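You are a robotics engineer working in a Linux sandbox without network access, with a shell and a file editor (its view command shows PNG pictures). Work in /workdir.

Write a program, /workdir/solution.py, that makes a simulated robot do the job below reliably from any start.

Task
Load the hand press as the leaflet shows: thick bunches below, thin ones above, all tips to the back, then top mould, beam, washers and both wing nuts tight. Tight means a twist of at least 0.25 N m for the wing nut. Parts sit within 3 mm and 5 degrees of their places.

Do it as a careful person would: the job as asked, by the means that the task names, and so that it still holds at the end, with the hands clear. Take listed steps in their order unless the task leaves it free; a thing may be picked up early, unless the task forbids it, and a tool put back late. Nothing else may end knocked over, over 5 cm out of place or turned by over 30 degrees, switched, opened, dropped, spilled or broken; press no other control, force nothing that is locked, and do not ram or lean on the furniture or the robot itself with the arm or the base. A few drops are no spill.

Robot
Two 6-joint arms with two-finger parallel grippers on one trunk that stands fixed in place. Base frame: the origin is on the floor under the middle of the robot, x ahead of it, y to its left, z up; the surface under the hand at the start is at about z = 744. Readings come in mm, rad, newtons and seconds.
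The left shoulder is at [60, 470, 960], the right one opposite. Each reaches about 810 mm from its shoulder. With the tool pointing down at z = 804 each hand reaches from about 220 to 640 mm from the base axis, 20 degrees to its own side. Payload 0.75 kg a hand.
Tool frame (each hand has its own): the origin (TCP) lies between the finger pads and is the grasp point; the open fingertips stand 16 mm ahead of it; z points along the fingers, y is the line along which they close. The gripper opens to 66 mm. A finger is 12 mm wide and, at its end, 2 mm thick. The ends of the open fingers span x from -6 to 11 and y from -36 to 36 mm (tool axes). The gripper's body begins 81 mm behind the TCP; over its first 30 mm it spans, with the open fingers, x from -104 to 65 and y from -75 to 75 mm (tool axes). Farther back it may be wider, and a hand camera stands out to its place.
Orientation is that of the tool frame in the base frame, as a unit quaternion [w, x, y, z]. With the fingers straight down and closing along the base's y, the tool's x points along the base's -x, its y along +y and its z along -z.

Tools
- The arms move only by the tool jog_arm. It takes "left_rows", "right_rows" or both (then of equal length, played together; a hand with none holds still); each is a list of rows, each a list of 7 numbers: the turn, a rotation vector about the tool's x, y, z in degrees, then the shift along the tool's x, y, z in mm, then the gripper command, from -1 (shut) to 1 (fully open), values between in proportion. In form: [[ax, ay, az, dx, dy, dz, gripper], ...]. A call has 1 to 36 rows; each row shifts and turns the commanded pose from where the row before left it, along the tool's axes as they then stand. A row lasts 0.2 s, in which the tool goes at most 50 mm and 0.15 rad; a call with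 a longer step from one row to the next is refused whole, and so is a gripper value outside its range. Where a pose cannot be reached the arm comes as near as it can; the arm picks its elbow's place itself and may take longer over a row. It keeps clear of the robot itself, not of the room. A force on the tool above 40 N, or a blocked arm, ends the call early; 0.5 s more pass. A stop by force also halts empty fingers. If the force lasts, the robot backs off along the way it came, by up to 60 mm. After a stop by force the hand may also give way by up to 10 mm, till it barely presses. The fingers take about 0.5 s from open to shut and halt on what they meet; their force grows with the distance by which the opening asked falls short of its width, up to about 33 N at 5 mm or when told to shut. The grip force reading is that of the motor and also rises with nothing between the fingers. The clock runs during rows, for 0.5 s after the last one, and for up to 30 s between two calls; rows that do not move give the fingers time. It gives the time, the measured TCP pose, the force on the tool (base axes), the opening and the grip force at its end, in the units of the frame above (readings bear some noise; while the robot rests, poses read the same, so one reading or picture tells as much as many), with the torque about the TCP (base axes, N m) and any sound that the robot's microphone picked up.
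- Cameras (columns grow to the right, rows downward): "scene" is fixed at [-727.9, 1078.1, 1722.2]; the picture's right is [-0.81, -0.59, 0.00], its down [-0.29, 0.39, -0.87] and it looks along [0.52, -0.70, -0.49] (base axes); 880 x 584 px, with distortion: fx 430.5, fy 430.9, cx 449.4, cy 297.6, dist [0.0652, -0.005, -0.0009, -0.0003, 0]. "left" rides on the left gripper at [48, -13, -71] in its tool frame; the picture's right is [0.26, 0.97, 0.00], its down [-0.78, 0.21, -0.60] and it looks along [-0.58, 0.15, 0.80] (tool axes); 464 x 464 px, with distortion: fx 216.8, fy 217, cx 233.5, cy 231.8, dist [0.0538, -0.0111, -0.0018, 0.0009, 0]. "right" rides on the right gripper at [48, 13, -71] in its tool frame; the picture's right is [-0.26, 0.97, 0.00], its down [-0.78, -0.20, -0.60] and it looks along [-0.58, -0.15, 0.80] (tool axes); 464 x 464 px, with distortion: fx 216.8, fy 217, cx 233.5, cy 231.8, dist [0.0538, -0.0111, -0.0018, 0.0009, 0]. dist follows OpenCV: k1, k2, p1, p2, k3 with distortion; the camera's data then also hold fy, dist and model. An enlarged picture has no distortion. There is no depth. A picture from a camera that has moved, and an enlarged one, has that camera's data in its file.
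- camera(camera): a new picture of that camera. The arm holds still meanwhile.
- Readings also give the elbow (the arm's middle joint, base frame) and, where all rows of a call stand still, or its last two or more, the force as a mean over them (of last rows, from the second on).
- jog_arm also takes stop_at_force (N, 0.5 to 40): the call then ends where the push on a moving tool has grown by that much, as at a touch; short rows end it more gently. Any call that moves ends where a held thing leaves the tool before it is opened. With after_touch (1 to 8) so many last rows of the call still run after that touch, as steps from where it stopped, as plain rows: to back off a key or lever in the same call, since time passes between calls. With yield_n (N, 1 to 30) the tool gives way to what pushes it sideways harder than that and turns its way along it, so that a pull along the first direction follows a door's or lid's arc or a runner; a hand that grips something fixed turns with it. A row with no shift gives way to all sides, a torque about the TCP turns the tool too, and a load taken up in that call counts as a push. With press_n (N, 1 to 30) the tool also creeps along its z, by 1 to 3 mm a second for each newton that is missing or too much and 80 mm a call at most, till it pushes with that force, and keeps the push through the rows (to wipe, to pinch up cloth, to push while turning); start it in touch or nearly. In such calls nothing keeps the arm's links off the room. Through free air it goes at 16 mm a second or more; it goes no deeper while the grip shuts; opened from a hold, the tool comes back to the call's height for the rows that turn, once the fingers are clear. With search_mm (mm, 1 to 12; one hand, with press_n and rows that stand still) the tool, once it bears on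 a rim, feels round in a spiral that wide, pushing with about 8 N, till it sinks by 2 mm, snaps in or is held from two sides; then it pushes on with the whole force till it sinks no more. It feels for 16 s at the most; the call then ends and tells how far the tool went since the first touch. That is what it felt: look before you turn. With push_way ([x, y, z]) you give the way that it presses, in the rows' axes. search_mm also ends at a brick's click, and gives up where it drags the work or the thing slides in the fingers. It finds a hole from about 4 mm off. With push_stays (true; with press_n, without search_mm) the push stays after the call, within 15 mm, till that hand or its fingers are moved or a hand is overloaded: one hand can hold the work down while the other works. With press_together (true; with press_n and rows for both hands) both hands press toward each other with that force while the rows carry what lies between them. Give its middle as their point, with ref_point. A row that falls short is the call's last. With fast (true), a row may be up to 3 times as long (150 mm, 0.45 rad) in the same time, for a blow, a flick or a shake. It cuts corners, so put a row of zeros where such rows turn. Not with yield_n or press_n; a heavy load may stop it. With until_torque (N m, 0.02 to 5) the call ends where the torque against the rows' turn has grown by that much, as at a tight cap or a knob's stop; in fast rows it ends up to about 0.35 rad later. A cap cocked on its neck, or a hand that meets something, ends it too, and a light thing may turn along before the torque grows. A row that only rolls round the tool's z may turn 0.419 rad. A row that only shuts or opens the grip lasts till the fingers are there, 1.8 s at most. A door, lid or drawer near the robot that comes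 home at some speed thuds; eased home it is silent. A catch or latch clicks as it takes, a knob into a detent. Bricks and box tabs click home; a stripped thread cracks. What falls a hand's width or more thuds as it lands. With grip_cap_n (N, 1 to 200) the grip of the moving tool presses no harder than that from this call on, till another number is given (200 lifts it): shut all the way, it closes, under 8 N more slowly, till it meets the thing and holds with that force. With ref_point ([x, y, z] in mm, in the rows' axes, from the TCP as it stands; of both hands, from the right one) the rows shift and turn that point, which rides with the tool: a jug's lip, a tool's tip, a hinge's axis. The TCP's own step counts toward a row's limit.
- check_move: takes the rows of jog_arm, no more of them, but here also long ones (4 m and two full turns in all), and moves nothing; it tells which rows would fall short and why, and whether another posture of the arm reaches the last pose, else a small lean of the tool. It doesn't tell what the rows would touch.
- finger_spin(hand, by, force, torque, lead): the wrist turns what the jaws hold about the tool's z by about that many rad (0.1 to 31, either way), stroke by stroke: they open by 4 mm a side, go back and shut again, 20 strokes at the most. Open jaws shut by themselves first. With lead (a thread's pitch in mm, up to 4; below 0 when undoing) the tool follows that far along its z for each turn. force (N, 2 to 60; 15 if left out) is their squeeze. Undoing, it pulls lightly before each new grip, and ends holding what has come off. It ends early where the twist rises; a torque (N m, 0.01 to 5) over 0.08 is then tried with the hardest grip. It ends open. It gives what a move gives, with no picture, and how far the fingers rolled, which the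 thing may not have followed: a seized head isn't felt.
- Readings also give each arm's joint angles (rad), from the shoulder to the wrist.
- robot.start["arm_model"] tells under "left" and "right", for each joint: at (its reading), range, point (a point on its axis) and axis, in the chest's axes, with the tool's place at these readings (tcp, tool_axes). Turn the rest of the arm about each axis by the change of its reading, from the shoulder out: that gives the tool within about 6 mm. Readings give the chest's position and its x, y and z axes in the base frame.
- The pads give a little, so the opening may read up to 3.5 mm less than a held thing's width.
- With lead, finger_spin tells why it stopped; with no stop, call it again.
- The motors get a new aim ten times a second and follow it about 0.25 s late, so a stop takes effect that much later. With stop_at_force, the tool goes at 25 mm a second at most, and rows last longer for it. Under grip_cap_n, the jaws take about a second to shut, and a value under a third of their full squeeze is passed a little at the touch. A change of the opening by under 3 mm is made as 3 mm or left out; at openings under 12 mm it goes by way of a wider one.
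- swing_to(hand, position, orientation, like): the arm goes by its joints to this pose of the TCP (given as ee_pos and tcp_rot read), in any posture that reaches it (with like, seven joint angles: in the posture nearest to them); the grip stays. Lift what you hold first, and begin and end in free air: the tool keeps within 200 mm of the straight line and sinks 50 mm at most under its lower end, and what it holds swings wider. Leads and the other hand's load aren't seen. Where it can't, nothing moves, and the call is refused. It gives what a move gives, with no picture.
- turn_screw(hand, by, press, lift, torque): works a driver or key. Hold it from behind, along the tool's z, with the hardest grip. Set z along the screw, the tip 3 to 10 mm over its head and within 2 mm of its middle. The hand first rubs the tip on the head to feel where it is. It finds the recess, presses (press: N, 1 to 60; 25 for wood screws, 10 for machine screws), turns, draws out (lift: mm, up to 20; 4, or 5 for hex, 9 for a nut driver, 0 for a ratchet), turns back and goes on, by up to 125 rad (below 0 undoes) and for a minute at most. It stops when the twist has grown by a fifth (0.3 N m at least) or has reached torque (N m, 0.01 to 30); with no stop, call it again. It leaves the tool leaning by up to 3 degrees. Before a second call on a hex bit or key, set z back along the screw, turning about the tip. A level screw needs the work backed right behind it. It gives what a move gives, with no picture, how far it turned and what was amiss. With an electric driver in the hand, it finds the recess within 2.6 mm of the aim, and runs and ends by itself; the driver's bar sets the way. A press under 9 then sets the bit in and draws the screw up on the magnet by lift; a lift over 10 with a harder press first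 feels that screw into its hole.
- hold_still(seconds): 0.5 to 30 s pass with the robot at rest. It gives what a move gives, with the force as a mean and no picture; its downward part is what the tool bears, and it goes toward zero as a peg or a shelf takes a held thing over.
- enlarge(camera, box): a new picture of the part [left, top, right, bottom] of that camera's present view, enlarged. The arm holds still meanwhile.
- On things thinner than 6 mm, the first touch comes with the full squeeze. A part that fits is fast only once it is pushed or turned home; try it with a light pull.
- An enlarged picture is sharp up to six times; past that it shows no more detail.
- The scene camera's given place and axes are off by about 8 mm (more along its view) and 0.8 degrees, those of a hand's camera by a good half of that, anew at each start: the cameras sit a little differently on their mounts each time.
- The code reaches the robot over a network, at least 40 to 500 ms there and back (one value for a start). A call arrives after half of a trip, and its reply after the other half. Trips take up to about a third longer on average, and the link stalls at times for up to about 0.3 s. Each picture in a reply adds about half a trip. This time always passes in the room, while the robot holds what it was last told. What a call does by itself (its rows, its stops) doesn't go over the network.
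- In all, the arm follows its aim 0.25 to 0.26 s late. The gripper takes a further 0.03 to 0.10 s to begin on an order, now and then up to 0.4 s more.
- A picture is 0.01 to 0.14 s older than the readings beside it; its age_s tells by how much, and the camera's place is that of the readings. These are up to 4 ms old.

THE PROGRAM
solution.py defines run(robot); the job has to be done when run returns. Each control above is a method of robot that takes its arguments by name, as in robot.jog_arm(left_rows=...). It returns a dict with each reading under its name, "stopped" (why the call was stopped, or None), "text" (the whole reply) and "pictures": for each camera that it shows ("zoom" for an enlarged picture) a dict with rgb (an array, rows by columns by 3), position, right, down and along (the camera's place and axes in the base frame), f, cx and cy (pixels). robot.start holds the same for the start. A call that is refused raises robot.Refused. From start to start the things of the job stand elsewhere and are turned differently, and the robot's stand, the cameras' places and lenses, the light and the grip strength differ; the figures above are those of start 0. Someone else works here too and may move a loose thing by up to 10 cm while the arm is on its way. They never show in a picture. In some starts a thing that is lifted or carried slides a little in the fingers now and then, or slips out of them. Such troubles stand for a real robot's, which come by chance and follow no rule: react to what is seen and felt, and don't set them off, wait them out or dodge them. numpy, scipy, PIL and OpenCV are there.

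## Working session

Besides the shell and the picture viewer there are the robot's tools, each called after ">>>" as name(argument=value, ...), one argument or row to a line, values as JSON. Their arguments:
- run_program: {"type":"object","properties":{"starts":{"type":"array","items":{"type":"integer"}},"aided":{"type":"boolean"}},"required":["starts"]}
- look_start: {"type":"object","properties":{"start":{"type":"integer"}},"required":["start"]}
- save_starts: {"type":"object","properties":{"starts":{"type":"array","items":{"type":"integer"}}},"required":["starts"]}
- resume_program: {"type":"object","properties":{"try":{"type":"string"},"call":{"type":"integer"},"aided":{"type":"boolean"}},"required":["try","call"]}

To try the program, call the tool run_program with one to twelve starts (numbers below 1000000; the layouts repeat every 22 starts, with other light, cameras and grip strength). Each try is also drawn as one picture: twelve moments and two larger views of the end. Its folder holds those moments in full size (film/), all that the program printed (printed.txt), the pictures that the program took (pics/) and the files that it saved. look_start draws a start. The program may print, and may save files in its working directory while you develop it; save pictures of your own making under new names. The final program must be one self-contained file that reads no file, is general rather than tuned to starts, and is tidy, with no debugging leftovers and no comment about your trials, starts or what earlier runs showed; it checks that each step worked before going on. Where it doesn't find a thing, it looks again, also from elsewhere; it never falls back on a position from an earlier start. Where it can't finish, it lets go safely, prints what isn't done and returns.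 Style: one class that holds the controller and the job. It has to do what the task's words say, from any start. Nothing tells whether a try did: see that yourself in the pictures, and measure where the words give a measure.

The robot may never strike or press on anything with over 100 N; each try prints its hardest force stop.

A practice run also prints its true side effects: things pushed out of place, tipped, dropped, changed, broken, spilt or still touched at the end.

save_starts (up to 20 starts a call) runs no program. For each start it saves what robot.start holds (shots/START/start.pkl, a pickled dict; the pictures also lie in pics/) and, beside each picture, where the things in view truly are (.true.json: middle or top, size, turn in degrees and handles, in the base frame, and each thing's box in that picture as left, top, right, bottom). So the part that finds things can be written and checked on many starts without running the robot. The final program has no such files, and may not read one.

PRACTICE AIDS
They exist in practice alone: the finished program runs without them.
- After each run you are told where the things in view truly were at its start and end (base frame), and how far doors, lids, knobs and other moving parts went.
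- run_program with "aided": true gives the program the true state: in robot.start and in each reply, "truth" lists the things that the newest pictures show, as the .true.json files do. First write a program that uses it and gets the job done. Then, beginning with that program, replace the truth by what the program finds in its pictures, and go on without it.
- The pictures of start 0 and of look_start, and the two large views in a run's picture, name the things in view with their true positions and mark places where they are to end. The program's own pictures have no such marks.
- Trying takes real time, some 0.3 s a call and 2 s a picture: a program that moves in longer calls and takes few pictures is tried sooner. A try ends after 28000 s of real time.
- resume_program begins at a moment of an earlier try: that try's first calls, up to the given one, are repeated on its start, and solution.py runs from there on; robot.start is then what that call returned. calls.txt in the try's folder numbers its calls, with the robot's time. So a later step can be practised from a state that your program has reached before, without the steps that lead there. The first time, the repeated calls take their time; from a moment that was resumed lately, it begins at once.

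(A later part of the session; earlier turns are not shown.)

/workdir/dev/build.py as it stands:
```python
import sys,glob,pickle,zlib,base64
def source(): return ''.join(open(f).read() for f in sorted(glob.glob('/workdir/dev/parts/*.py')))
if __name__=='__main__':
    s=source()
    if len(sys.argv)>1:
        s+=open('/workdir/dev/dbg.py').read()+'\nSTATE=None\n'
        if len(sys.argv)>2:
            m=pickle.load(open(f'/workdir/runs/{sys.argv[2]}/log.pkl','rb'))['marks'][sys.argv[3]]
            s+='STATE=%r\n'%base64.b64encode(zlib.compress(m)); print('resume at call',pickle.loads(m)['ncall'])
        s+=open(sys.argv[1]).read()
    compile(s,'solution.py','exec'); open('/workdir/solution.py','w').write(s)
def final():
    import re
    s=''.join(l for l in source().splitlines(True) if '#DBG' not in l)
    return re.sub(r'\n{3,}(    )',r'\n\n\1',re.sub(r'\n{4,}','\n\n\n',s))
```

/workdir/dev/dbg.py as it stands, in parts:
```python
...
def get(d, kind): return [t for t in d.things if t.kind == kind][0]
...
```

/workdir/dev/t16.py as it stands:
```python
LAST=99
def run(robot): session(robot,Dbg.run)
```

>>> run_program(
  starts=[104,105,106,107,108,109,110,111,112,113,114,115],
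)

```text
start 104: the program ran to its end; ended at 2863 s after 1103 calls; force stops 3, the hardest at 56 N; side effects: none; picture: runs/065_start104/film.png
truly, at the start (base frame, mm): middle mould middle [362.0, -25.0, 759.0], turned -87.0 degrees; top mould middle [550.0, 333.0, 763.0], turned 94.0 degrees; press beam middle [406.0, 369.0, 756.0], turned -95.0 degrees; thick bunch middle [513.0, -234.0, 764.0], turned 6.0 degrees; thick bunch middle [698.0, -248.0, 756.0], turned -91.0 degrees; thick bunch middle [521.0, -305.0, 764.0], turned -174.0 degrees; thick bunch middle [628.0, -488.0, 756.0], turned 20.0 degrees; thick bunch middle [528.0, -377.0, 764.0], turned 6.0 degrees; thick bunch middle [532.0, -412.0, 764.0], turned -174.0 degrees; thin bunch middle [353.0, -252.0, 762.0], turned -179.0 degrees; thin bunch middle [248.0, -240.0, 754.0], turned -88.0 degrees; thin bunch middle [353.0, -324.0, 762.0], turned 1.0 degrees; thin bunch middle [354.0, -360.0, 762.0], turned -179.0 degrees; thin bunch middle [393.0, -551.0, 754.0], turned 27.0 degrees; thin bunch middle [354.0, -432.0, 762.0], turned 1.0 degrees; press washer middle [288.0, 286.0, 764.0], turned -87.0 degrees
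truly, at the end (base frame, mm): middle mould middle [533.0, -2.0, 795.0], turned -87.0 degrees; top mould middle [533.0, -2.0, 825.0], turned -87.0 degrees; press beam middle [534.0, 0.0, 852.0], turned -87.0 degrees; press washer middle [541.0, -131.0, 863.0], turned -13.0 degrees; press washer middle [527.0, 129.0, 863.0], turned 8.0 degrees; wing nut middle [527.0, 130.0, 877.0], turned 17.0 degrees; wing nut middle [541.0, -132.0, 877.0], turned 158.0 degrees; thin bunch board middle [354.0, -343.0, 753.0], turned -89.0 degrees; wing nut board middle [285.0, 326.0, 756.0], turned -87.0 degrees; thick bunch board middle [523.0, -323.0, 753.0], turned -84.0 degrees; green-banded sampler cigar middle [286.0, 851.0, 763.0], turned -177.0 degrees
The press is loaded and both wing nuts are tight.

start 105: the program ran to its end; ended at 2829 s after 1143 calls; force stops 0; side effects: none; picture: runs/065_start105/film.png
truly, at the start (base frame, mm): middle mould middle [366.0, 75.0, 759.0], turned -88.0 degrees; top mould middle [695.0, 492.0, 763.0], turned 81.0 degrees; press beam middle [534.0, 452.0, 756.0], turned -97.0 degrees; thick bunch middle [518.0, -169.0, 764.0], turned 0.0 degrees; thick bunch middle [518.0, -205.0, 764.0], turned 0.0 degrees; thick bunch middle [638.0, -101.0, 756.0], turned -101.0 degrees; thick bunch middle [312.0, -443.0, 756.0], turned -147.0 degrees; thick bunch middle [584.0, -482.0, 756.0], turned 49.0 degrees; thick bunch middle [518.0, -349.0, 764.0], turned 180.0 degrees; thin bunch middle [354.0, -165.0, 762.0], turned 177.0 degrees; thin bunch middle [352.0, -201.0, 762.0], turned -3.0 degrees; thin bunch middle [349.0, -237.0, 762.0], turned -3.0 degrees; thin bunch middle [233.0, -355.0, 754.0], turned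 -90.0 degrees; thin bunch middle [345.0, -309.0, 762.0], turned -3.0 degrees; thin bunch middle [343.0, -345.0, 762.0], turned -3.0 degrees; press washer middle [321.0, 357.0, 763.0], turned -94.0 degrees
truly, at the end (base frame, mm): middle mould middle [554.0, 53.0, 795.0], turned -93.0 degrees; top mould middle [556.0, 52.0, 825.0], turned -93.0 degrees; press beam middle [554.0, 53.0, 852.0], turned 87.0 degrees; press washer middle [562.0, 183.0, 863.0], turned 108.0 degrees; wing nut middle [563.0, 184.0, 876.0], turned 179.0 degrees; wing nut middle [547.0, -78.0, 876.0], turned -54.0 degrees; wing nut board middle [325.0, 397.0, 755.0], turned -93.0 degrees; thin bunch board middle [348.0, -257.0, 752.0], turned -93.0 degrees; thick bunch board middle [518.0, -259.0, 753.0], turned -90.0 degrees
The press is loaded and both wing nuts are tight.

start 106: the program ran to its end; ended at 2077 s after 809 calls; force stops 5, the hardest at 46 N; side effects: none; picture: runs/065_start106/film.png
truly, at the start (base frame, mm): middle mould middle [330.0, 42.0, 744.0], turned -92.0 degrees; top mould middle [551.0, 475.0, 748.0], turned 94.0 degrees; press beam middle [417.0, 410.0, 741.0], turned -89.0 degrees; thick bunch middle [504.0, -208.0, 749.0], turned -2.0 degrees; thick bunch middle [571.0, -167.0, 741.0], turned -2.0 degrees; thick bunch middle [502.0, -280.0, 749.0], turned 178.0 degrees; thick bunch middle [643.0, -453.0, 741.0], turned -44.0 degrees; thick bunch middle [500.0, -352.0, 749.0], turned -2.0 degrees; thick bunch middle [499.0, -388.0, 749.0], turned 178.0 degrees; thin bunch middle [324.0, -203.0, 747.0], turned 178.0 degrees; thin bunch middle [323.0, -239.0, 747.0], turned -2.0 degrees; thin bunch middle [339.0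, -159.0, 739.0], turned 172.0 degrees; thin bunch middle [321.0, -311.0, 747.0], turned 178.0 degrees; thin bunch middle [347.0, -485.0, 739.0], turned -53.0 degrees; thin bunch middle [230.0, -448.0, 739.0], turned -99.0 degrees; press washer middle [315.0, 385.0, 748.0], turned -91.0 degrees
truly, at the end (base frame, mm): middle mould middle [520.0, 37.0, 780.0], turned -92.0 degrees; top mould middle [521.0, 38.0, 823.0], turned -91.0 degrees; press beam middle [417.0, 410.0, 741.0], turned -89.0 degrees; thin bunch middle [517.0, -50.0, 792.0], turned -2.0 degrees; press washer middle [315.0, 385.0, 748.0], turned -91.0 degrees; press washer middle [314.0, 330.0, 748.0], turned -91.0 degrees; wing nut middle [240.0, 381.0, 743.0], turned 46.0 degrees; wing nut board middle [315.0, 425.0, 741.0], turned -91.0 degrees; thin bunch board middle [321.0, -292.0, 737.0], turned -92.0 degrees; thick bunch board middle [501.0, -298.0, 738.0], turned -91.0 degrees
Stopped: the top mould is not in its place. Not done: loading 1 x top mould, loading 1 x beam, loading 2 x washer, loading 2 x wing nut, tightening the wing nuts.

start 107: the program ran to its end; ended at 3277 s after 1455 calls; force stops 2, the hardest at 40 N; side effects: none; picture: runs/065_start107/film.png
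truly, at the start (base frame, mm): middle mould middle [323.0, 72.0, 758.0], turned -83.0 degrees; top mould middle [585.0, 465.0, 762.0], turned -154.0 degrees; press beam middle [354.0, 447.0, 755.0], turned -96.0 degrees; thick bunch middle [500.0, -150.0, 763.0], turned 0.0 degrees; thick bunch middle [501.0, -186.0, 763.0], turned 0.0 degrees; thick bunch middle [388.0, -391.0, 755.0], turned 9.0 degrees; thick bunch middle [337.0, -483.0, 755.0], turned 24.0 degrees; thick bunch middle [494.0, -328.0, 763.0], turned -89.0 degrees; thick bunch middle [663.0, -359.0, 755.0], turned -29.0 degrees; thin bunch middle [322.0, -167.0, 761.0], turned -179.0 degrees; thin bunch middle [323.0, -203.0, 761.0], turned 1.0 degrees; thin bunch middle [223.0, -348.0, 753.0], turned 89.0 degrees; thin bunch middle [325.0, -275.0, 761.0], turned -179.0 degrees; thin bunch middle [326.0, -311.0, 761.0], turned 1.0 degrees; thin bunch middle [327.0, -347.0, 761.0], turned 1.0 degrees; press washer middle [267.0, 353.0, 762.0], turned -88.0 degrees
truly, at the end (base frame, mm): middle mould middle [505.0, 82.0, 794.0], turned -89.0 degrees; top mould middle [505.0, 81.0, 824.0], turned -88.0 degrees; press beam middle [505.0, 82.0, 851.0], turned -89.0 degrees; press washer middle [502.0, 213.0, 862.0], turned 112.0 degrees; wing nut middle [503.0, 213.0, 875.0], turned 160.0 degrees; wing nut middle [509.0, -49.0, 875.0], turned -108.0 degrees; wing nut board middle [265.0, 393.0, 754.0], turned -88.0 degrees; thin bunch board middle [325.0, -256.0, 751.0], turned -89.0 degrees; thick bunch board middle [501.0, -240.0, 752.0], turned -90.0 degrees
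The press is loaded and both wing nuts are tight.

start 108: the program ran to its end; ended at 2939 s after 1147 calls; force stops 0; side effects: none; picture: runs/065_start108/film.png
truly, at the start (base frame, mm): middle mould middle [362.0, -64.0, 747.0], turned -91.0 degrees; top mould middle [614.0, 371.0, 751.0], turned -80.0 degrees; press beam middle [453.0, 365.0, 744.0], turned -87.0 degrees; thick bunch middle [601.0, -288.0, 752.0], turned -6.0 degrees; thick bunch middle [598.0, -324.0, 752.0], turned -6.0 degrees; thick bunch middle [594.0, -360.0, 752.0], turned 174.0 degrees; thick bunch middle [590.0, -396.0, 752.0], turned -6.0 degrees; thick bunch middle [445.0, -175.0, 744.0], turned 88.0 degrees; thick bunch middle [583.0, -468.0, 752.0], turned 174.0 degrees; thin bunch middle [675.0, -553.0, 742.0], turned -32.0 degrees; thin bunch middle [616.0, -233.0, 742.0], turned 0.0 degrees; thin bunch middle [399.0, -352.0, 750.0], turned -7.0 degrees; thin bunch middle [395.0, -388.0, 750.0], turned 173.0 degrees; thin bunch middle [393.0, -535.0, 742.0], turned 176.0 degrees; thin bunch middle [385.0, -460.0, 750.0], turned -7.0 degrees; press washer middle [354.0, 270.0, 751.0], turned -91.0 degrees
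truly, at the end (base frame, mm): middle mould middle [575.0, -36.0, 783.0], turned -91.0 degrees; top mould middle [575.0, -37.0, 813.0], turned -91.0 degrees; press beam middle [576.0, -37.0, 840.0], turned -92.0 degrees; press washer middle [580.0, 95.0, 851.0], turned 139.0 degrees; press washer middle [574.0, -167.0, 851.0], turned -168.0 degrees; wing nut middle [580.0, 95.0, 864.0], turned -43.0 degrees; wing nut middle [573.0, -167.0, 864.0], turned -157.0 degrees; thin bunch board middle [397.0, -370.0, 740.0], turned -97.0 degrees; wing nut board middle [356.0, 310.0, 743.0], turned -92.0 degrees; thick bunch board middle [592.0, -378.0, 741.0], turned -96.0 degrees; green-banded sampler cigar middle [399.0, 834.0, 751.0], turned 179.0 degrees
The press is loaded and both wing nuts are tight.

start 109: the program ran to its end; ended at 2860 s after 1077 calls; force stops 5, the hardest at 40 N; side effects: none; picture: runs/065_start109/film.png
truly, at the start (base frame, mm): middle mould middle [348.0, -42.0, 752.0], turned -94.0 degrees; top mould middle [644.0, 355.0, 756.0], turned 59.0 degrees; press beam middle [429.0, 316.0, 749.0], turned -97.0 degrees; thick bunch middle [511.0, -299.0, 757.0], turned -4.0 degrees; thick bunch middle [596.0, -449.0, 753.0], turned -40.0 degrees; thick bunch middle [506.0, -371.0, 757.0], turned 176.0 degrees; thick bunch middle [564.0, -256.0, 749.0], turned 177.0 degrees; thick bunch middle [521.0, -553.0, 749.0], turned 168.0 degrees; thick bunch middle [361.0, -397.0, 757.0], turned 175.0 degrees; thin bunch middle [331.0, -287.0, 755.0], turned 176.0 degrees; thin bunch middle [329.0, -323.0, 755.0], turned -4.0 degrees; thin bunch middle [327.0, -359.0, 755.0], turned -4.0 degrees; thin bunch middle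 [421.0, -579.0, 747.0], turned -86.0 degrees; thin bunch middle [268.0, -506.0, 751.0], turned -76.0 degrees; thin bunch middle [228.0, -340.0, 747.0], turned 96.0 degrees; press washer middle [351.0, 322.0, 756.0], turned -93.0 degrees
truly, at the end (base frame, mm): middle mould middle [536.0, -55.0, 788.0], turned -94.0 degrees; top mould middle [536.0, -56.0, 818.0], turned -94.0 degrees; press beam middle [538.0, -56.0, 845.0], turned -94.0 degrees; press washer middle [545.0, 76.0, 856.0], turned -9.0 degrees; press washer middle [528.0, -186.0, 856.0], turned 29.0 degrees; wing nut middle [546.0, 76.0, 869.0], turned -8.0 degrees; wing nut middle [528.0, -186.0, 869.0], turned 59.0 degrees; thin bunch board middle [325.0, -376.0, 745.0], turned -94.0 degrees; wing nut board middle [354.0, 362.0, 748.0], turned -93.0 degrees; thick bunch board middle [505.0, -389.0, 746.0], turned -94.0 degrees; green-banded sampler cigar middle [395.0, 821.0, 756.0], turned 176.0 degrees
The press is loaded and both wing nuts are tight.

start 110: the program ran to its end; ended at 3745 s after 1327 calls; force stops 5, the hardest at 40 N; side effects: none; picture: runs/065_start110/film.png
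truly, at the start (base frame, mm): middle mould middle [436.0, 110.0, 761.0], turned -85.0 degrees; top mould middle [639.0, 539.0, 765.0], turned 154.0 degrees; press beam middle [426.0, 524.0, 758.0], turned -84.0 degrees; thick bunch middle [613.0, -119.0, 766.0], turned 4.0 degrees; thick bunch middle [615.0, -155.0, 766.0], turned 4.0 degrees; thick bunch middle [517.0, -421.0, 758.0], turned -53.0 degrees; thick bunch middle [631.0, -416.0, 758.0], turned -88.0 degrees; thick bunch middle [708.0, -217.0, 763.0], turned -28.0 degrees; thick bunch middle [734.0, -312.0, 762.0], turned 2.0 degrees; thin bunch middle [643.0, -55.0, 756.0], turned 3.0 degrees; thin bunch middle [436.0, -166.0, 764.0], turned 4.0 degrees; thin bunch middle [332.0, -258.0, 756.0], turned -92.0 degrees; thin bunch middle [441.0, -238.0, 764.0], turned -176.0 degrees; thin bunch middle [389.0, -428.0, 756.0], turned -83.0 degrees; thin bunch middle [445.0, -310.0, 764.0], turned 4.0 degrees; press washer middle [358.0, 411.0, 765.0], turned -86.0 degrees
truly, at the end (base frame, mm): middle mould middle [606.0, 126.0, 797.0], turned -86.0 degrees; top mould middle [606.0, 125.0, 827.0], turned -86.0 degrees; press beam middle [607.0, 127.0, 854.0], turned 93.0 degrees; press washer middle [615.0, -4.0, 865.0], turned 164.0 degrees; wing nut middle [599.0, 257.0, 878.0], turned 33.0 degrees; wing nut middle [616.0, -4.0, 878.0], turned -43.0 degrees; wing nut board middle [356.0, 451.0, 758.0], turned -86.0 degrees; thin bunch board middle [439.0, -221.0, 754.0], turned -86.0 degrees
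The press is loaded and both wing nuts are tight.

start 111: the program ran to its end; ended at 3218 s after 1248 calls; force stops 0; side effects: none; picture: runs/065_start111/film.png
truly, at the start (base frame, mm): middle mould middle [374.0, 61.0, 743.0], turned -91.0 degrees; top mould middle [644.0, 465.0, 747.0], turned 96.0 degrees; press beam middle [461.0, 433.0, 740.0], turned -91.0 degrees; thick bunch middle [599.0, -142.0, 740.0], turned 4.0 degrees; thick bunch middle [550.0, -229.0, 748.0], turned -4.0 degrees; thick bunch middle [548.0, -265.0, 748.0], turned 176.0 degrees; thick bunch middle [627.0, -468.0, 740.0], turned 155.0 degrees; thick bunch middle [543.0, -337.0, 748.0], turned -4.0 degrees; thick bunch middle [247.0, -346.0, 740.0], turned -107.0 degrees; thin bunch middle [356.0, -144.0, 738.0], turned 177.0 degrees; thin bunch middle [332.0, -216.0, 746.0], turned -8.0 degrees; thin bunch middle [418.0, -454.0, 738.0], turned 24.0 degrees; thin bunch middle [366.0, -290.0, 746.0], turned 176.0 degrees; thin bunch middle [363.0, -326.0, 746.0], turned -4.0 degrees; thin bunch middle [361.0, -362.0, 746.0], turned -4.0 degrees; press washer middle [368.0, 381.0, 747.0], turned -93.0 degrees
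truly, at the end (base frame, mm): middle mould middle [576.0, 50.0, 779.0], turned -94.0 degrees; top mould middle [644.0, 465.0, 747.0], turned 96.0 degrees; press beam middle [461.0, 433.0, 740.0], turned -91.0 degrees; thin bunch middle [574.0, -2.0, 792.0], turned -4.0 degrees; thin bunch middle [577.0, 68.0, 792.0], turned -4.0 degrees; thin bunch middle [418.0, -454.0, 738.0], turned 24.0 degrees; thin bunch middle [579.0, 102.0, 792.0], turned -4.0 degrees; thin bunch middle [576.0, 33.0, 792.0], turned -4.0 degrees; thin bunch middle [581.0, 137.0, 792.0], turned -4.0 degrees; press washer middle [368.0, 381.0, 747.0], turned -93.0 degrees; press washer middle [365.0, 326.0, 747.0], turned -93.0 degrees; wing nut middle [602.0, 268.0, 742.0], turned -169.0 degrees; wing nut middle [305.0, 510.0, 742.0], turned 98.0 degrees; wing nut board middle [370.0, 421.0, 740.0], turned -93.0 degrees; thin bunch board middle [366.0, -273.0, 737.0], turned -94.0 degrees; thick bunch board middle [546.0, -284.0, 737.0], turned -94.0 degrees
Stopped: the thin bunch is nowhere to be seen. Not done: loading 2 x thin bunch, loading 1 x top mould, loading 1 x beam, loading 2 x washer, loading 2 x wing nut, tightening the wing nuts.

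start 112: the program ran to its end; ended at 3698 s after 1483 calls; force stops 5, the hardest at 40 N; side effects: none; picture: runs/065_start112/film.png
truly, at the start (base frame, mm): middle mould middle [390.0, 78.0, 756.0], turned -101.0 degrees; top mould middle [699.0, 461.0, 760.0], turned -180.0 degrees; press beam middle [469.0, 449.0, 753.0], turned -83.0 degrees; thick bunch middle [590.0, -102.0, 753.0], turned -169.0 degrees; thick bunch middle [571.0, -178.0, 761.0], turned -2.0 degrees; thick bunch middle [570.0, -214.0, 761.0], turned 178.0 degrees; thick bunch middle [414.0, -209.0, 762.0], turned -2.0 degrees; thick bunch middle [567.0, -286.0, 761.0], turned -2.0 degrees; thick bunch middle [566.0, -322.0, 761.0], turned 178.0 degrees; thin bunch middle [392.0, -136.0, 759.0], turned 178.0 degrees; thin bunch middle [391.0, -172.0, 759.0], turned -2.0 degrees; thin bunch middle [397.0, -422.0, 751.0], turned 165.0 degrees; thin bunch middle [280.0, -343.0, 751.0], turned -93.0 degrees; thin bunch middle [388.0, -280.0, 759.0], turned -2.0 degrees; thin bunch middle [386.0, -316.0, 759.0], turned -2.0 degrees; press washer middle [370.0, 410.0, 760.0], turned -92.0 degrees
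truly, at the end (base frame, mm): middle mould middle [590.0, 103.0, 792.0], turned -92.0 degrees; top mould middle [589.0, 103.0, 822.0], turned -92.0 degrees; press beam middle [590.0, 103.0, 849.0], turned -92.0 degrees; press washer middle [585.0, -29.0, 860.0], turned 170.0 degrees; wing nut middle [586.0, -28.0, 873.0], turned 128.0 degrees; wing nut board middle [371.0, 450.0, 752.0], turned -92.0 degrees; thin bunch board middle [389.0, -227.0, 749.0], turned -92.0 degrees; thick bunch board middle [569.0, -233.0, 750.0], turned -92.0 degrees
The press is loaded and both wing nuts are tight.

start 113: the program ran to its end; ended at 3983 s after 1338 calls; force stops 4, the hardest at 45 N; side effects: none; picture: runs/065_start113/film.png
truly, at the start (base frame, mm): middle mould middle [388.0, 60.0, 756.0], turned -102.0 degrees; top mould middle [631.0, 360.0, 760.0], turned 82.0 degrees; press beam middle [510.0, 431.0, 753.0], turned -106.0 degrees; thick bunch middle [579.0, -242.0, 761.0], turned 177.0 degrees; thick bunch middle [500.0, -268.0, 761.0], turned -13.0 degrees; thick bunch middle [528.0, -521.0, 753.0], turned 20.0 degrees; thick bunch middle [484.0, -339.0, 761.0], turned -13.0 degrees; thick bunch middle [311.0, -469.0, 753.0], turned -25.0 degrees; thick bunch middle [469.0, -409.0, 761.0], turned 167.0 degrees; thin bunch middle [337.0, -184.0, 759.0], turned 172.0 degrees; thin bunch middle [229.0, -179.0, 751.0], turned 87.0 degrees; thin bunch middle [327.0, -255.0, 759.0], turned -8.0 degrees; thin bunch middle [535.0, -187.0, 751.0], turned -12.0 degrees; thin bunch middle [317.0, -326.0, 759.0], turned -8.0 degrees; press washer middle [411.0, 346.0, 760.0], turned -103.0 degrees; press washer middle [399.0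, 293.0, 760.0], turned -103.0 degrees
truly, at the end (base frame, mm): middle mould middle [571.0, 3.0, 792.0], turned -102.0 degrees; top mould middle [569.0, 3.0, 822.0], turned -103.0 degrees; press beam middle [571.0, 5.0, 849.0], turned 78.0 degrees; press washer middle [542.0, -124.0, 860.0], turned 121.0 degrees; wing nut middle [542.0, -124.0, 873.0], turned -130.0 degrees; wing nut middle [599.0, 132.0, 873.0], turned 175.0 degrees; wing nut board middle [420.0, 386.0, 753.0], turned -103.0 degrees; thick bunch board middle [488.0, -321.0, 750.0], turned -102.0 degrees; thin bunch board middle [324.0, -274.0, 749.0], turned -98.0 degrees
The press is loaded and both wing nuts are tight.

start 114: the program ran to its end; ended at 2859 s after 1214 calls; force stops 1, the hardest at 40 N; side effects: none; picture: runs/065_start114/film.png
truly, at the start (base frame, mm): middle mould middle [345.0, 57.0, 754.0], turned -84.0 degrees; top mould middle [542.0, 510.0, 758.0], turned -84.0 degrees; press beam middle [382.0, 485.0, 751.0], turned -87.0 degrees; thick bunch middle [558.0, -164.0, 759.0], turned 6.0 degrees; thick bunch middle [570.0, -103.0, 751.0], turned 174.0 degrees; thick bunch middle [604.0, -417.0, 751.0], turned -158.0 degrees; thick bunch middle [569.0, -272.0, 759.0], turned 6.0 degrees; thick bunch middle [573.0, -308.0, 759.0], turned 6.0 degrees; thick bunch middle [577.0, -343.0, 759.0], turned -174.0 degrees; thin bunch middle [393.0, -470.0, 749.0], turned -46.0 degrees; thin bunch middle [364.0, -217.0, 757.0], turned 2.0 degrees; thin bunch middle [365.0, -253.0, 757.0], turned 2.0 degrees; thin bunch middle [366.0, -289.0, 757.0], turned -178.0 degrees; thin bunch middle [394.0, -127.0, 749.0], turned 176.0 degrees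; thin bunch middle [368.0, -361.0, 757.0], turned 2.0 degrees; press washer middle [294.0, 384.0, 758.0], turned -85.0 degrees
truly, at the end (base frame, mm): middle mould middle [543.0, 80.0, 790.0], turned -84.0 degrees; top mould middle [542.0, 80.0, 820.0], turned -84.0 degrees; press beam middle [543.0, 81.0, 847.0], turned 96.0 degrees; press washer middle [556.0, -50.0, 858.0], turned -32.0 degrees; press washer middle [530.0, 211.0, 858.0], turned 70.0 degrees; wing nut middle [557.0, -50.0, 871.0], turned -127.0 degrees; wing nut middle [530.0, 211.0, 871.0], turned -8.0 degrees; wing nut board middle [291.0, 424.0, 751.0], turned -85.0 degrees; thin bunch board middle [365.0, -271.0, 747.0], turned -88.0 degrees; thick bunch board middle [567.0, -254.0, 748.0], turned -84.0 degrees
The press is loaded and both wing nuts are tight.

start 115: the program ran to its end; ended at 3231 s after 1418 calls; force stops 34, the hardest at 42 N; side effects: none; picture: runs/065_start115/film.png
truly, at the start (base frame, mm): middle mould middle [411.0, 102.0, 750.0], turned -99.0 degrees; top mould middle [744.0, 518.0, 754.0], turned 154.0 degrees; press beam middle [497.0, 506.0, 747.0], turned -96.0 degrees; thick bunch middle [541.0, -132.0, 755.0], turned -9.0 degrees; thick bunch middle [629.0, -217.0, 747.0], turned -99.0 degrees; thick bunch middle [587.0, -85.0, 747.0], turned -6.0 degrees; thick bunch middle [524.0, -239.0, 755.0], turned -9.0 degrees; thick bunch middle [284.0, -379.0, 747.0], turned -20.0 degrees; thick bunch middle [511.0, -403.0, 747.0], turned -68.0 degrees; thin bunch middle [363.0, -104.0, 753.0], turned 171.0 degrees; thin bunch middle [358.0, -140.0, 753.0], turned -9.0 degrees; thin bunch middle [352.0, -175.0, 753.0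], turned -9.0 degrees; thin bunch middle [346.0, -211.0, 753.0], turned 171.0 degrees; thin bunch middle [341.0, -247.0, 753.0], turned -9.0 degrees; thin bunch middle [403.0, -357.0, 745.0], turned 80.0 degrees; press washer middle [396.0, 442.0, 754.0], turned -91.0 degrees
truly, at the end (base frame, mm): middle mould middle [588.0, 108.0, 786.0], turned -99.0 degrees; top mould middle [588.0, 108.0, 816.0], turned -99.0 degrees; press beam middle [588.0, 107.0, 843.0], turned 81.0 degrees; press washer middle [569.0, -21.0, 854.0], turned 165.0 degrees; wing nut middle [569.0, -21.0, 867.0], turned -82.0 degrees; wing nut middle [609.0, 238.0, 867.0], turned -151.0 degrees; wing nut board middle [397.0, 482.0, 747.0], turned -91.0 degrees; thin bunch board middle [348.0, -194.0, 743.0], turned -99.0 degrees; thick bunch board middle [526.0, -224.0, 744.0], turned -99.0 degrees
The press is loaded and both wing nuts are tight.
```

```bash
cd /workdir; cp solution.py /tmp/final_065.py; for s in 106 111; do ls runs/065_start$s/pics | wc -l; ls runs/065_start$s/pics | grep png | tr '\n' ' ' | cut -c1-300; echo; done; cd dev; python3 - <<'E'
import cv2,glob,numpy as np
rows=[]
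for s in (106,111):
    F=sorted(glob.glob(f'/workdir/runs/065_start{s}/pics/*.png'))[-3:]
    rows.append(np.hstack([cv2.resize(cv2.imread(f),(464,464)) for f in F]))
cv2.imwrite('/tmp/a.png',np.vstack(rows))
for s in (106,111):
    c=[l.split() for l in open(f'/workdir/runs/065_start{s}/calls.txt')]
    t=''.join({'jog_arm':'.','enlarge':'E','camera':'C'}.get(x[-1],'?') for x in c)
    for k in range(0,len(t),150): print(s,k,t[k:k+150])
E
python3 build.py t16.py
```

```text
366
000_left.png 000_right.png 000_scene.png 004_left.png 005_right.png 008_left.png 009_right.png 011_left.png 013_right.png 016_left.png 017_right.png 020_left.png 021_right.png 023_left.png 024_right.png 027_left.png 028_right.png 032_left.png 033_right.png 036_left.png 037_right.png 040_left.png 041

1078
000_left.png 000_right.png 000_scene.png 004_left.png 005_right.png 008_left.png 009_right.png 012_left.png 013_right.png 016_left.png 017_right.png 020_left.png 021_right.png 023_left.png 024_right.png 027_left.png 028_right.png 032_left.png 033_right.png 036_left.png 037_right.png 040_left.png 041

106 0 ..CC.CC.CC.CC.CC.CC.CC..CC.CC.CC...E.E..C.............E.E..C.......CE.......EE..E.E..C.......EE.....EE....E.E..C.......EC.....EE....E.E..C.........EC.
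106 150 ......EE....E.E..C......EE......EC....E.E..C.........EC.....EE...E...C........CE........CE...E.E..C...............E.E..C.......CE.......EE..E.E..C....
106 300 ....E.E..C........EE........EE....E.E..C.......EC.......EC....E.E..C.........EC......EE...E.E..C..........E.E..C.......EC.....EC....E.E..C..E.E.C.E.E.
106 450 ..C........CE.......CE...E.E..C..........EC.......EE..E..C...........E..C.......CE.....................CE....E.E..C...................E.E.C.E.E...C...
106 600 ...............CE...E..C....................E.C.E.E...C......................E.E...C.................CE...E.E...C...................CE...E.E..C.......
106 750 ........E..C...................E..C...................CE...
111 0 ..CC.CC.CC.CC.CC.CC.CC..CC.CC.CC..E.E..C.............E.E..C.......CE.....EE...E.E..C..............E.E..C.........CE......EE..E.E..C..............E.E..
111 150 C........CE......EE.....E..E..C........EC.....EC....E.E..C.........CE.......CE....E.E..C.......CE.....CE...E.E..C........EC......EE....E..E..C...E.E.C
111 300 .E.E...C.......EC.......EE...E..C........CE............CE..E.E..C............E.E..C........CE.....EE..E.E..C............E.E..C........CE.....EE...E.E.
111 450 .C............E.E..C.......CE.......CE..E.E..C.......EC.......EC....E.E..C........EC.......EE..E.E..C..........E.E.C.E.E..CC.CC.CC.CC.CC.CC.CC..CC.CC.
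111 600 CC.E.E...CC.CC.CC.CC.CC.CC.CC..CC.CC.CC.E.E..E.E.C.E.E..CC.CC.CC.CC.CC.CC.CC..CC.CC.CC.E.E...CC.CC.CC.CC.CC.CC.CC..CC.CC.CC.E.E..E.E.C.E.E..CC.CC.CC.C
111 750 C.CC.CC.CC..CC.CC.CC.E.E...CC.CC.CC.CC.CC.CC.CC..CC.CC.CC.E.E..E.E.C.E.E..CC.CC.CC.CC.CC.CC.CC..CC.CC.CC.E.E...CC.CC.CC.CC.CC.CC.CC..CC.CC.CC.E.E..E.E
111 900 .C.E.E..CC.CC.CC.CC.CC.CC.CC..CC.CC.CC.E...E....CC.CC.CC.CC.CC.CC.CC..CC.CC.CC.E...E....E.E.C.E.E..CC.CC.CC.CC.CC.CC.CC..CC.CC.CC.E.E...CC.CC.CC.CC.CC
111 1050 .CC.CC..CC.CC.CC.E.E..E..E.C..E..E...CC.CC.CC.CC.CC.CC.CC..CC.CC.CC.E..E....CC.CC.CC.CC.CC.CC.CC..CC.CC.CC.E..E...E.E.C.E.E..CC.CC.CC.CC.CC.CC.CC..CC.
111 1200 CC.CC.E.E...CC.CC.CC.CC.CC.CC.CC..CC.CC.CC.E.E..
```

View /tmp/a.png

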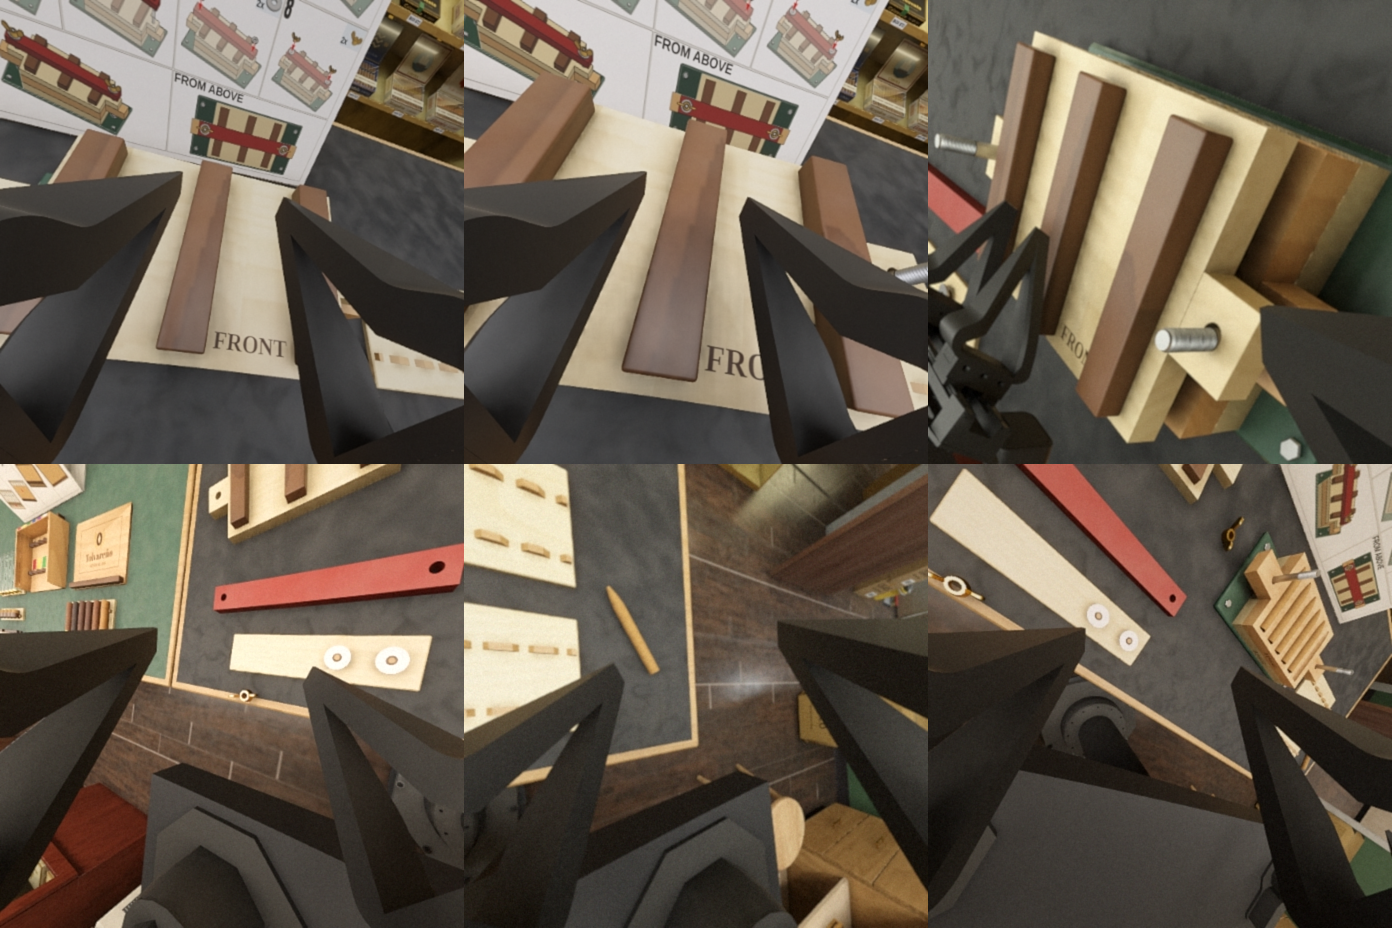

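```bash
cd /workdir/dev; cat > q3.py <<'E'
import cv2,glob,sys,os,numpy as np
F={int(os.path.basename(f).split('_')[0]):f for f in glob.glob(f'/workdir/runs/{sys.argv[1]}/pics/*.png')}
lo,hi=map(int,sys.argv[2:4]); S=int(sys.argv[5]) if len(sys.argv)>5 else 300; I=[]
for n in sorted(F):
    if lo<=n<=hi:
        im=cv2.resize(cv2.imread(F[n]),(S,S),interpolation=cv2.INTER_AREA); cv2.putText(im,str(n),(4,20),0,.7,(255,255,0),2); I.append(im)
c=1800//S
while len(I)%c: I.append(0*I[0])
cv2.imwrite(sys.argv[4],np.vstack([np.hstack(I[k:k+c]) for k in range(0,len(I),c)]))
E
python3 q3.py 065_start106 315 500 /tmp/a.png 225; python3 q3.py 065_start111 540 573 /tmp/b.png 300
```

```text
(no output)
```

View /tmp/a.png

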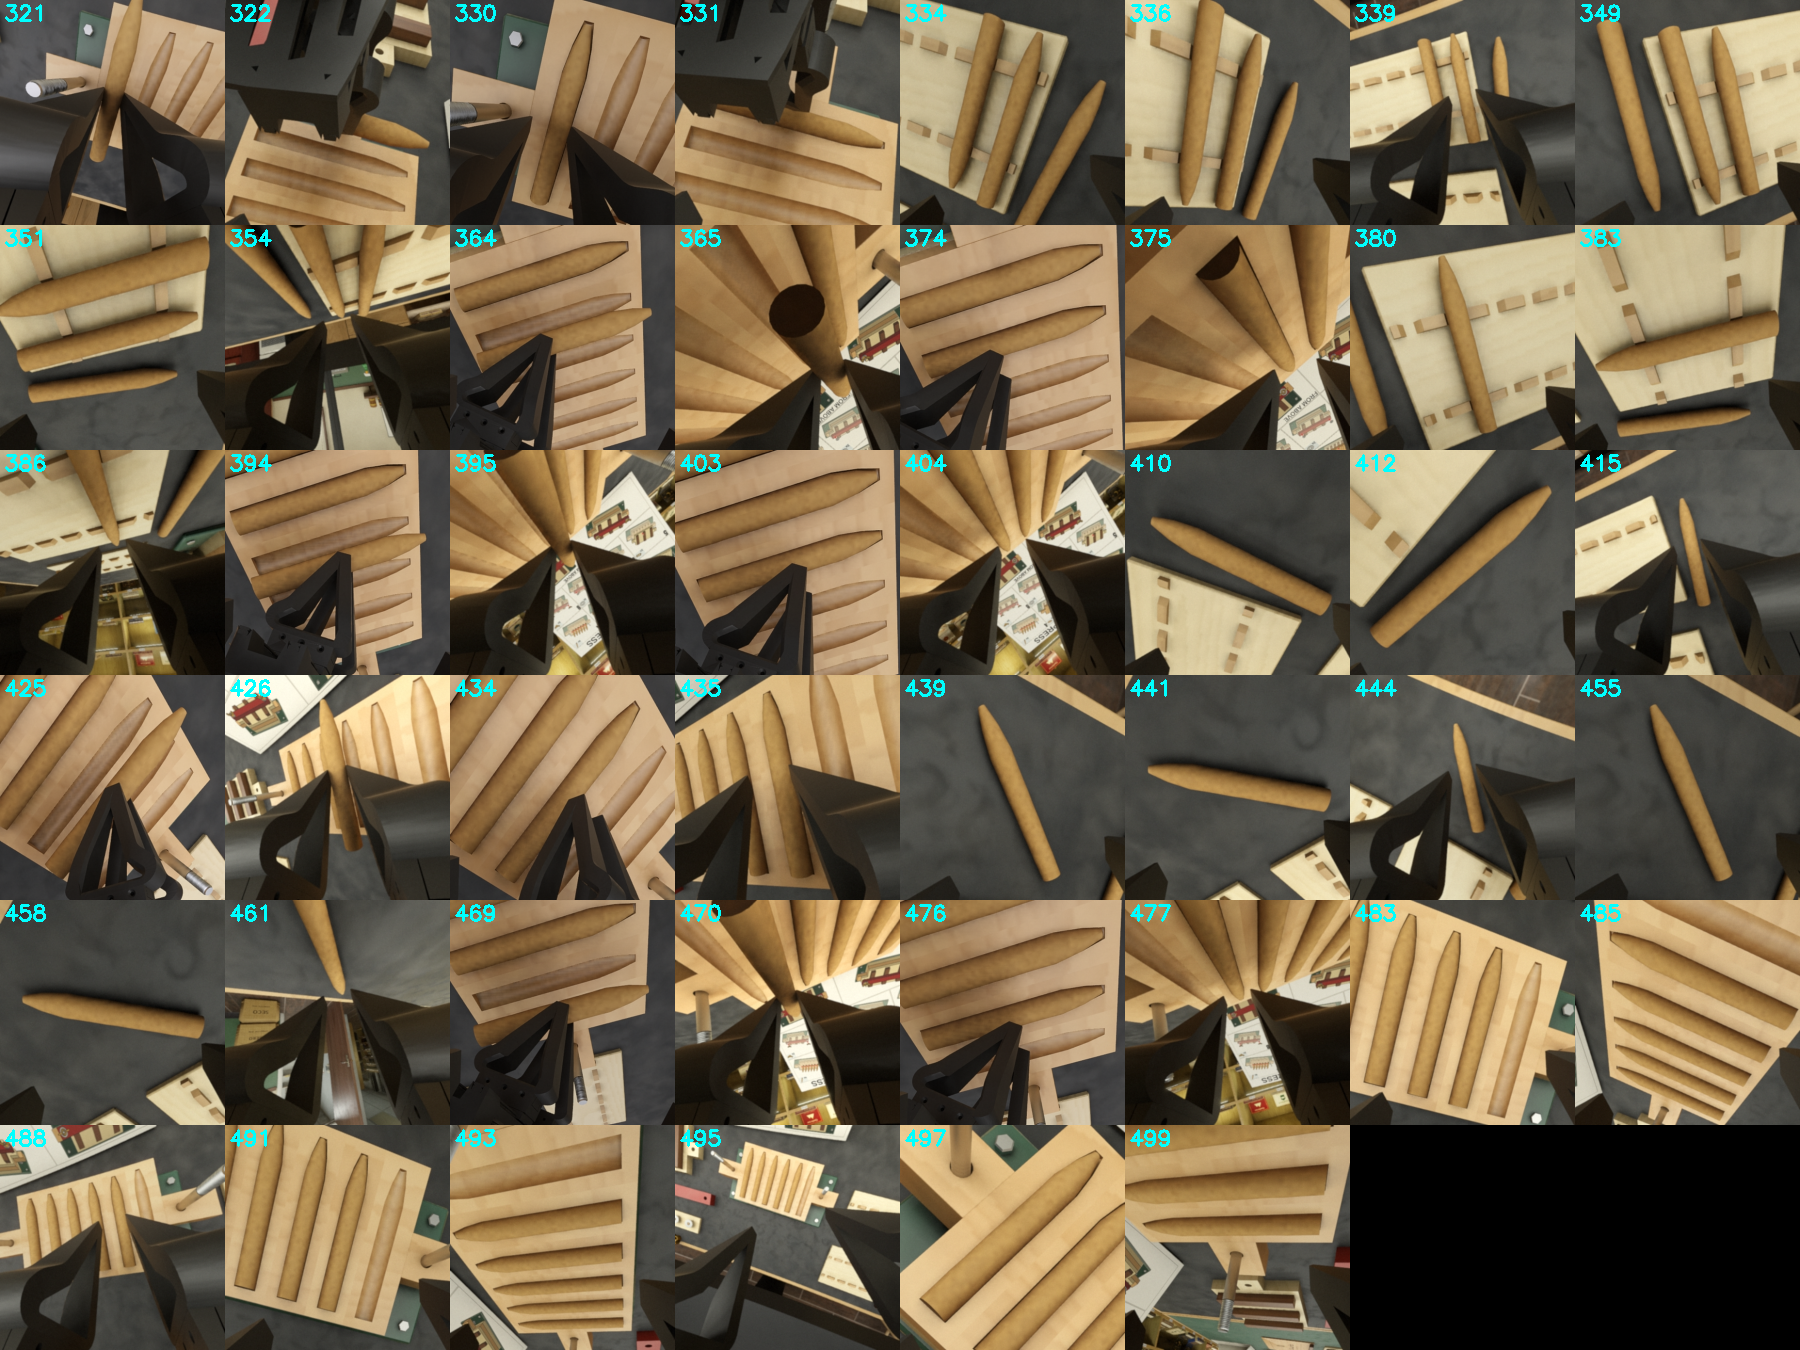

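View /tmp/b.png

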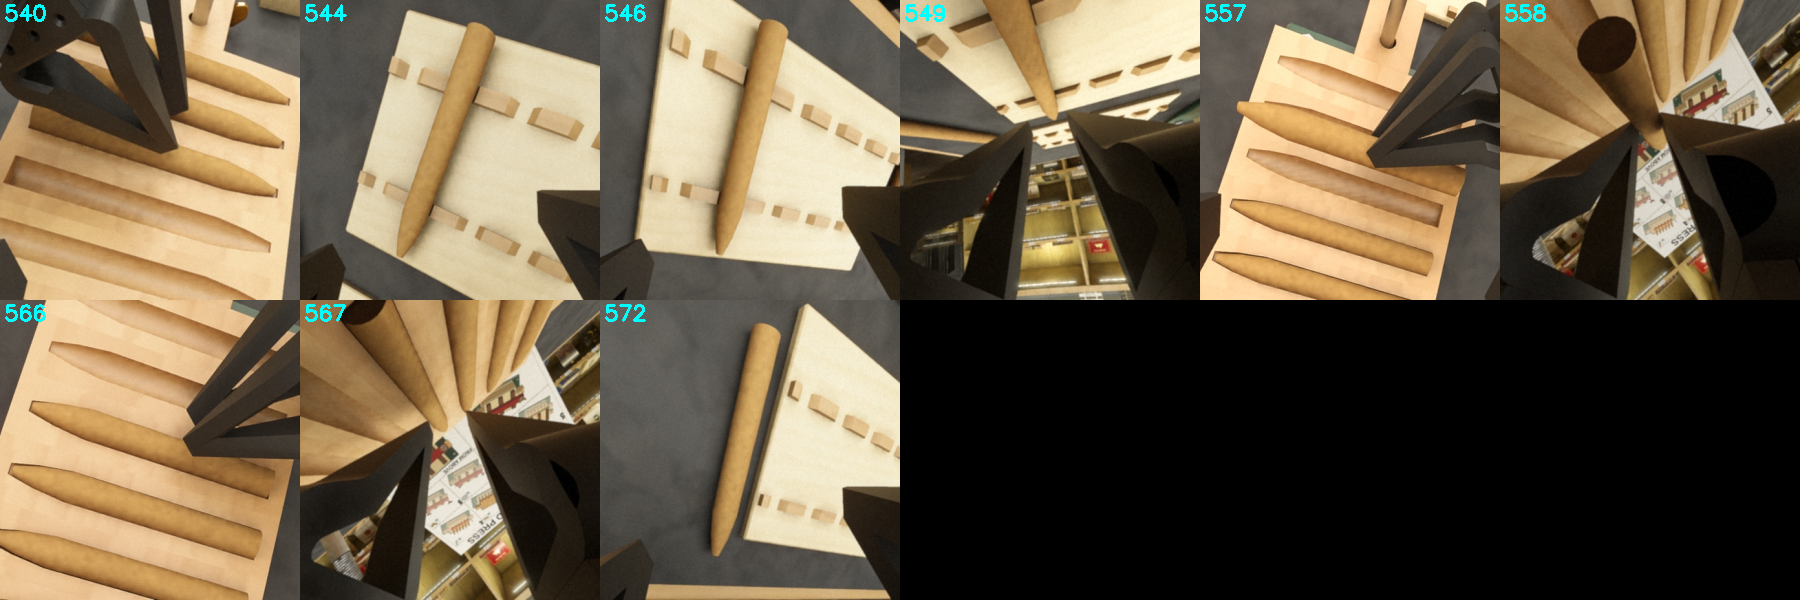

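```bash
cd /workdir/dev; python3 q3.py 065_start106 476 575 /tmp/a.png 300; python3 q3.py 065_start111 572 606 /tmp/b.png 360
```

```text
(no output)
```

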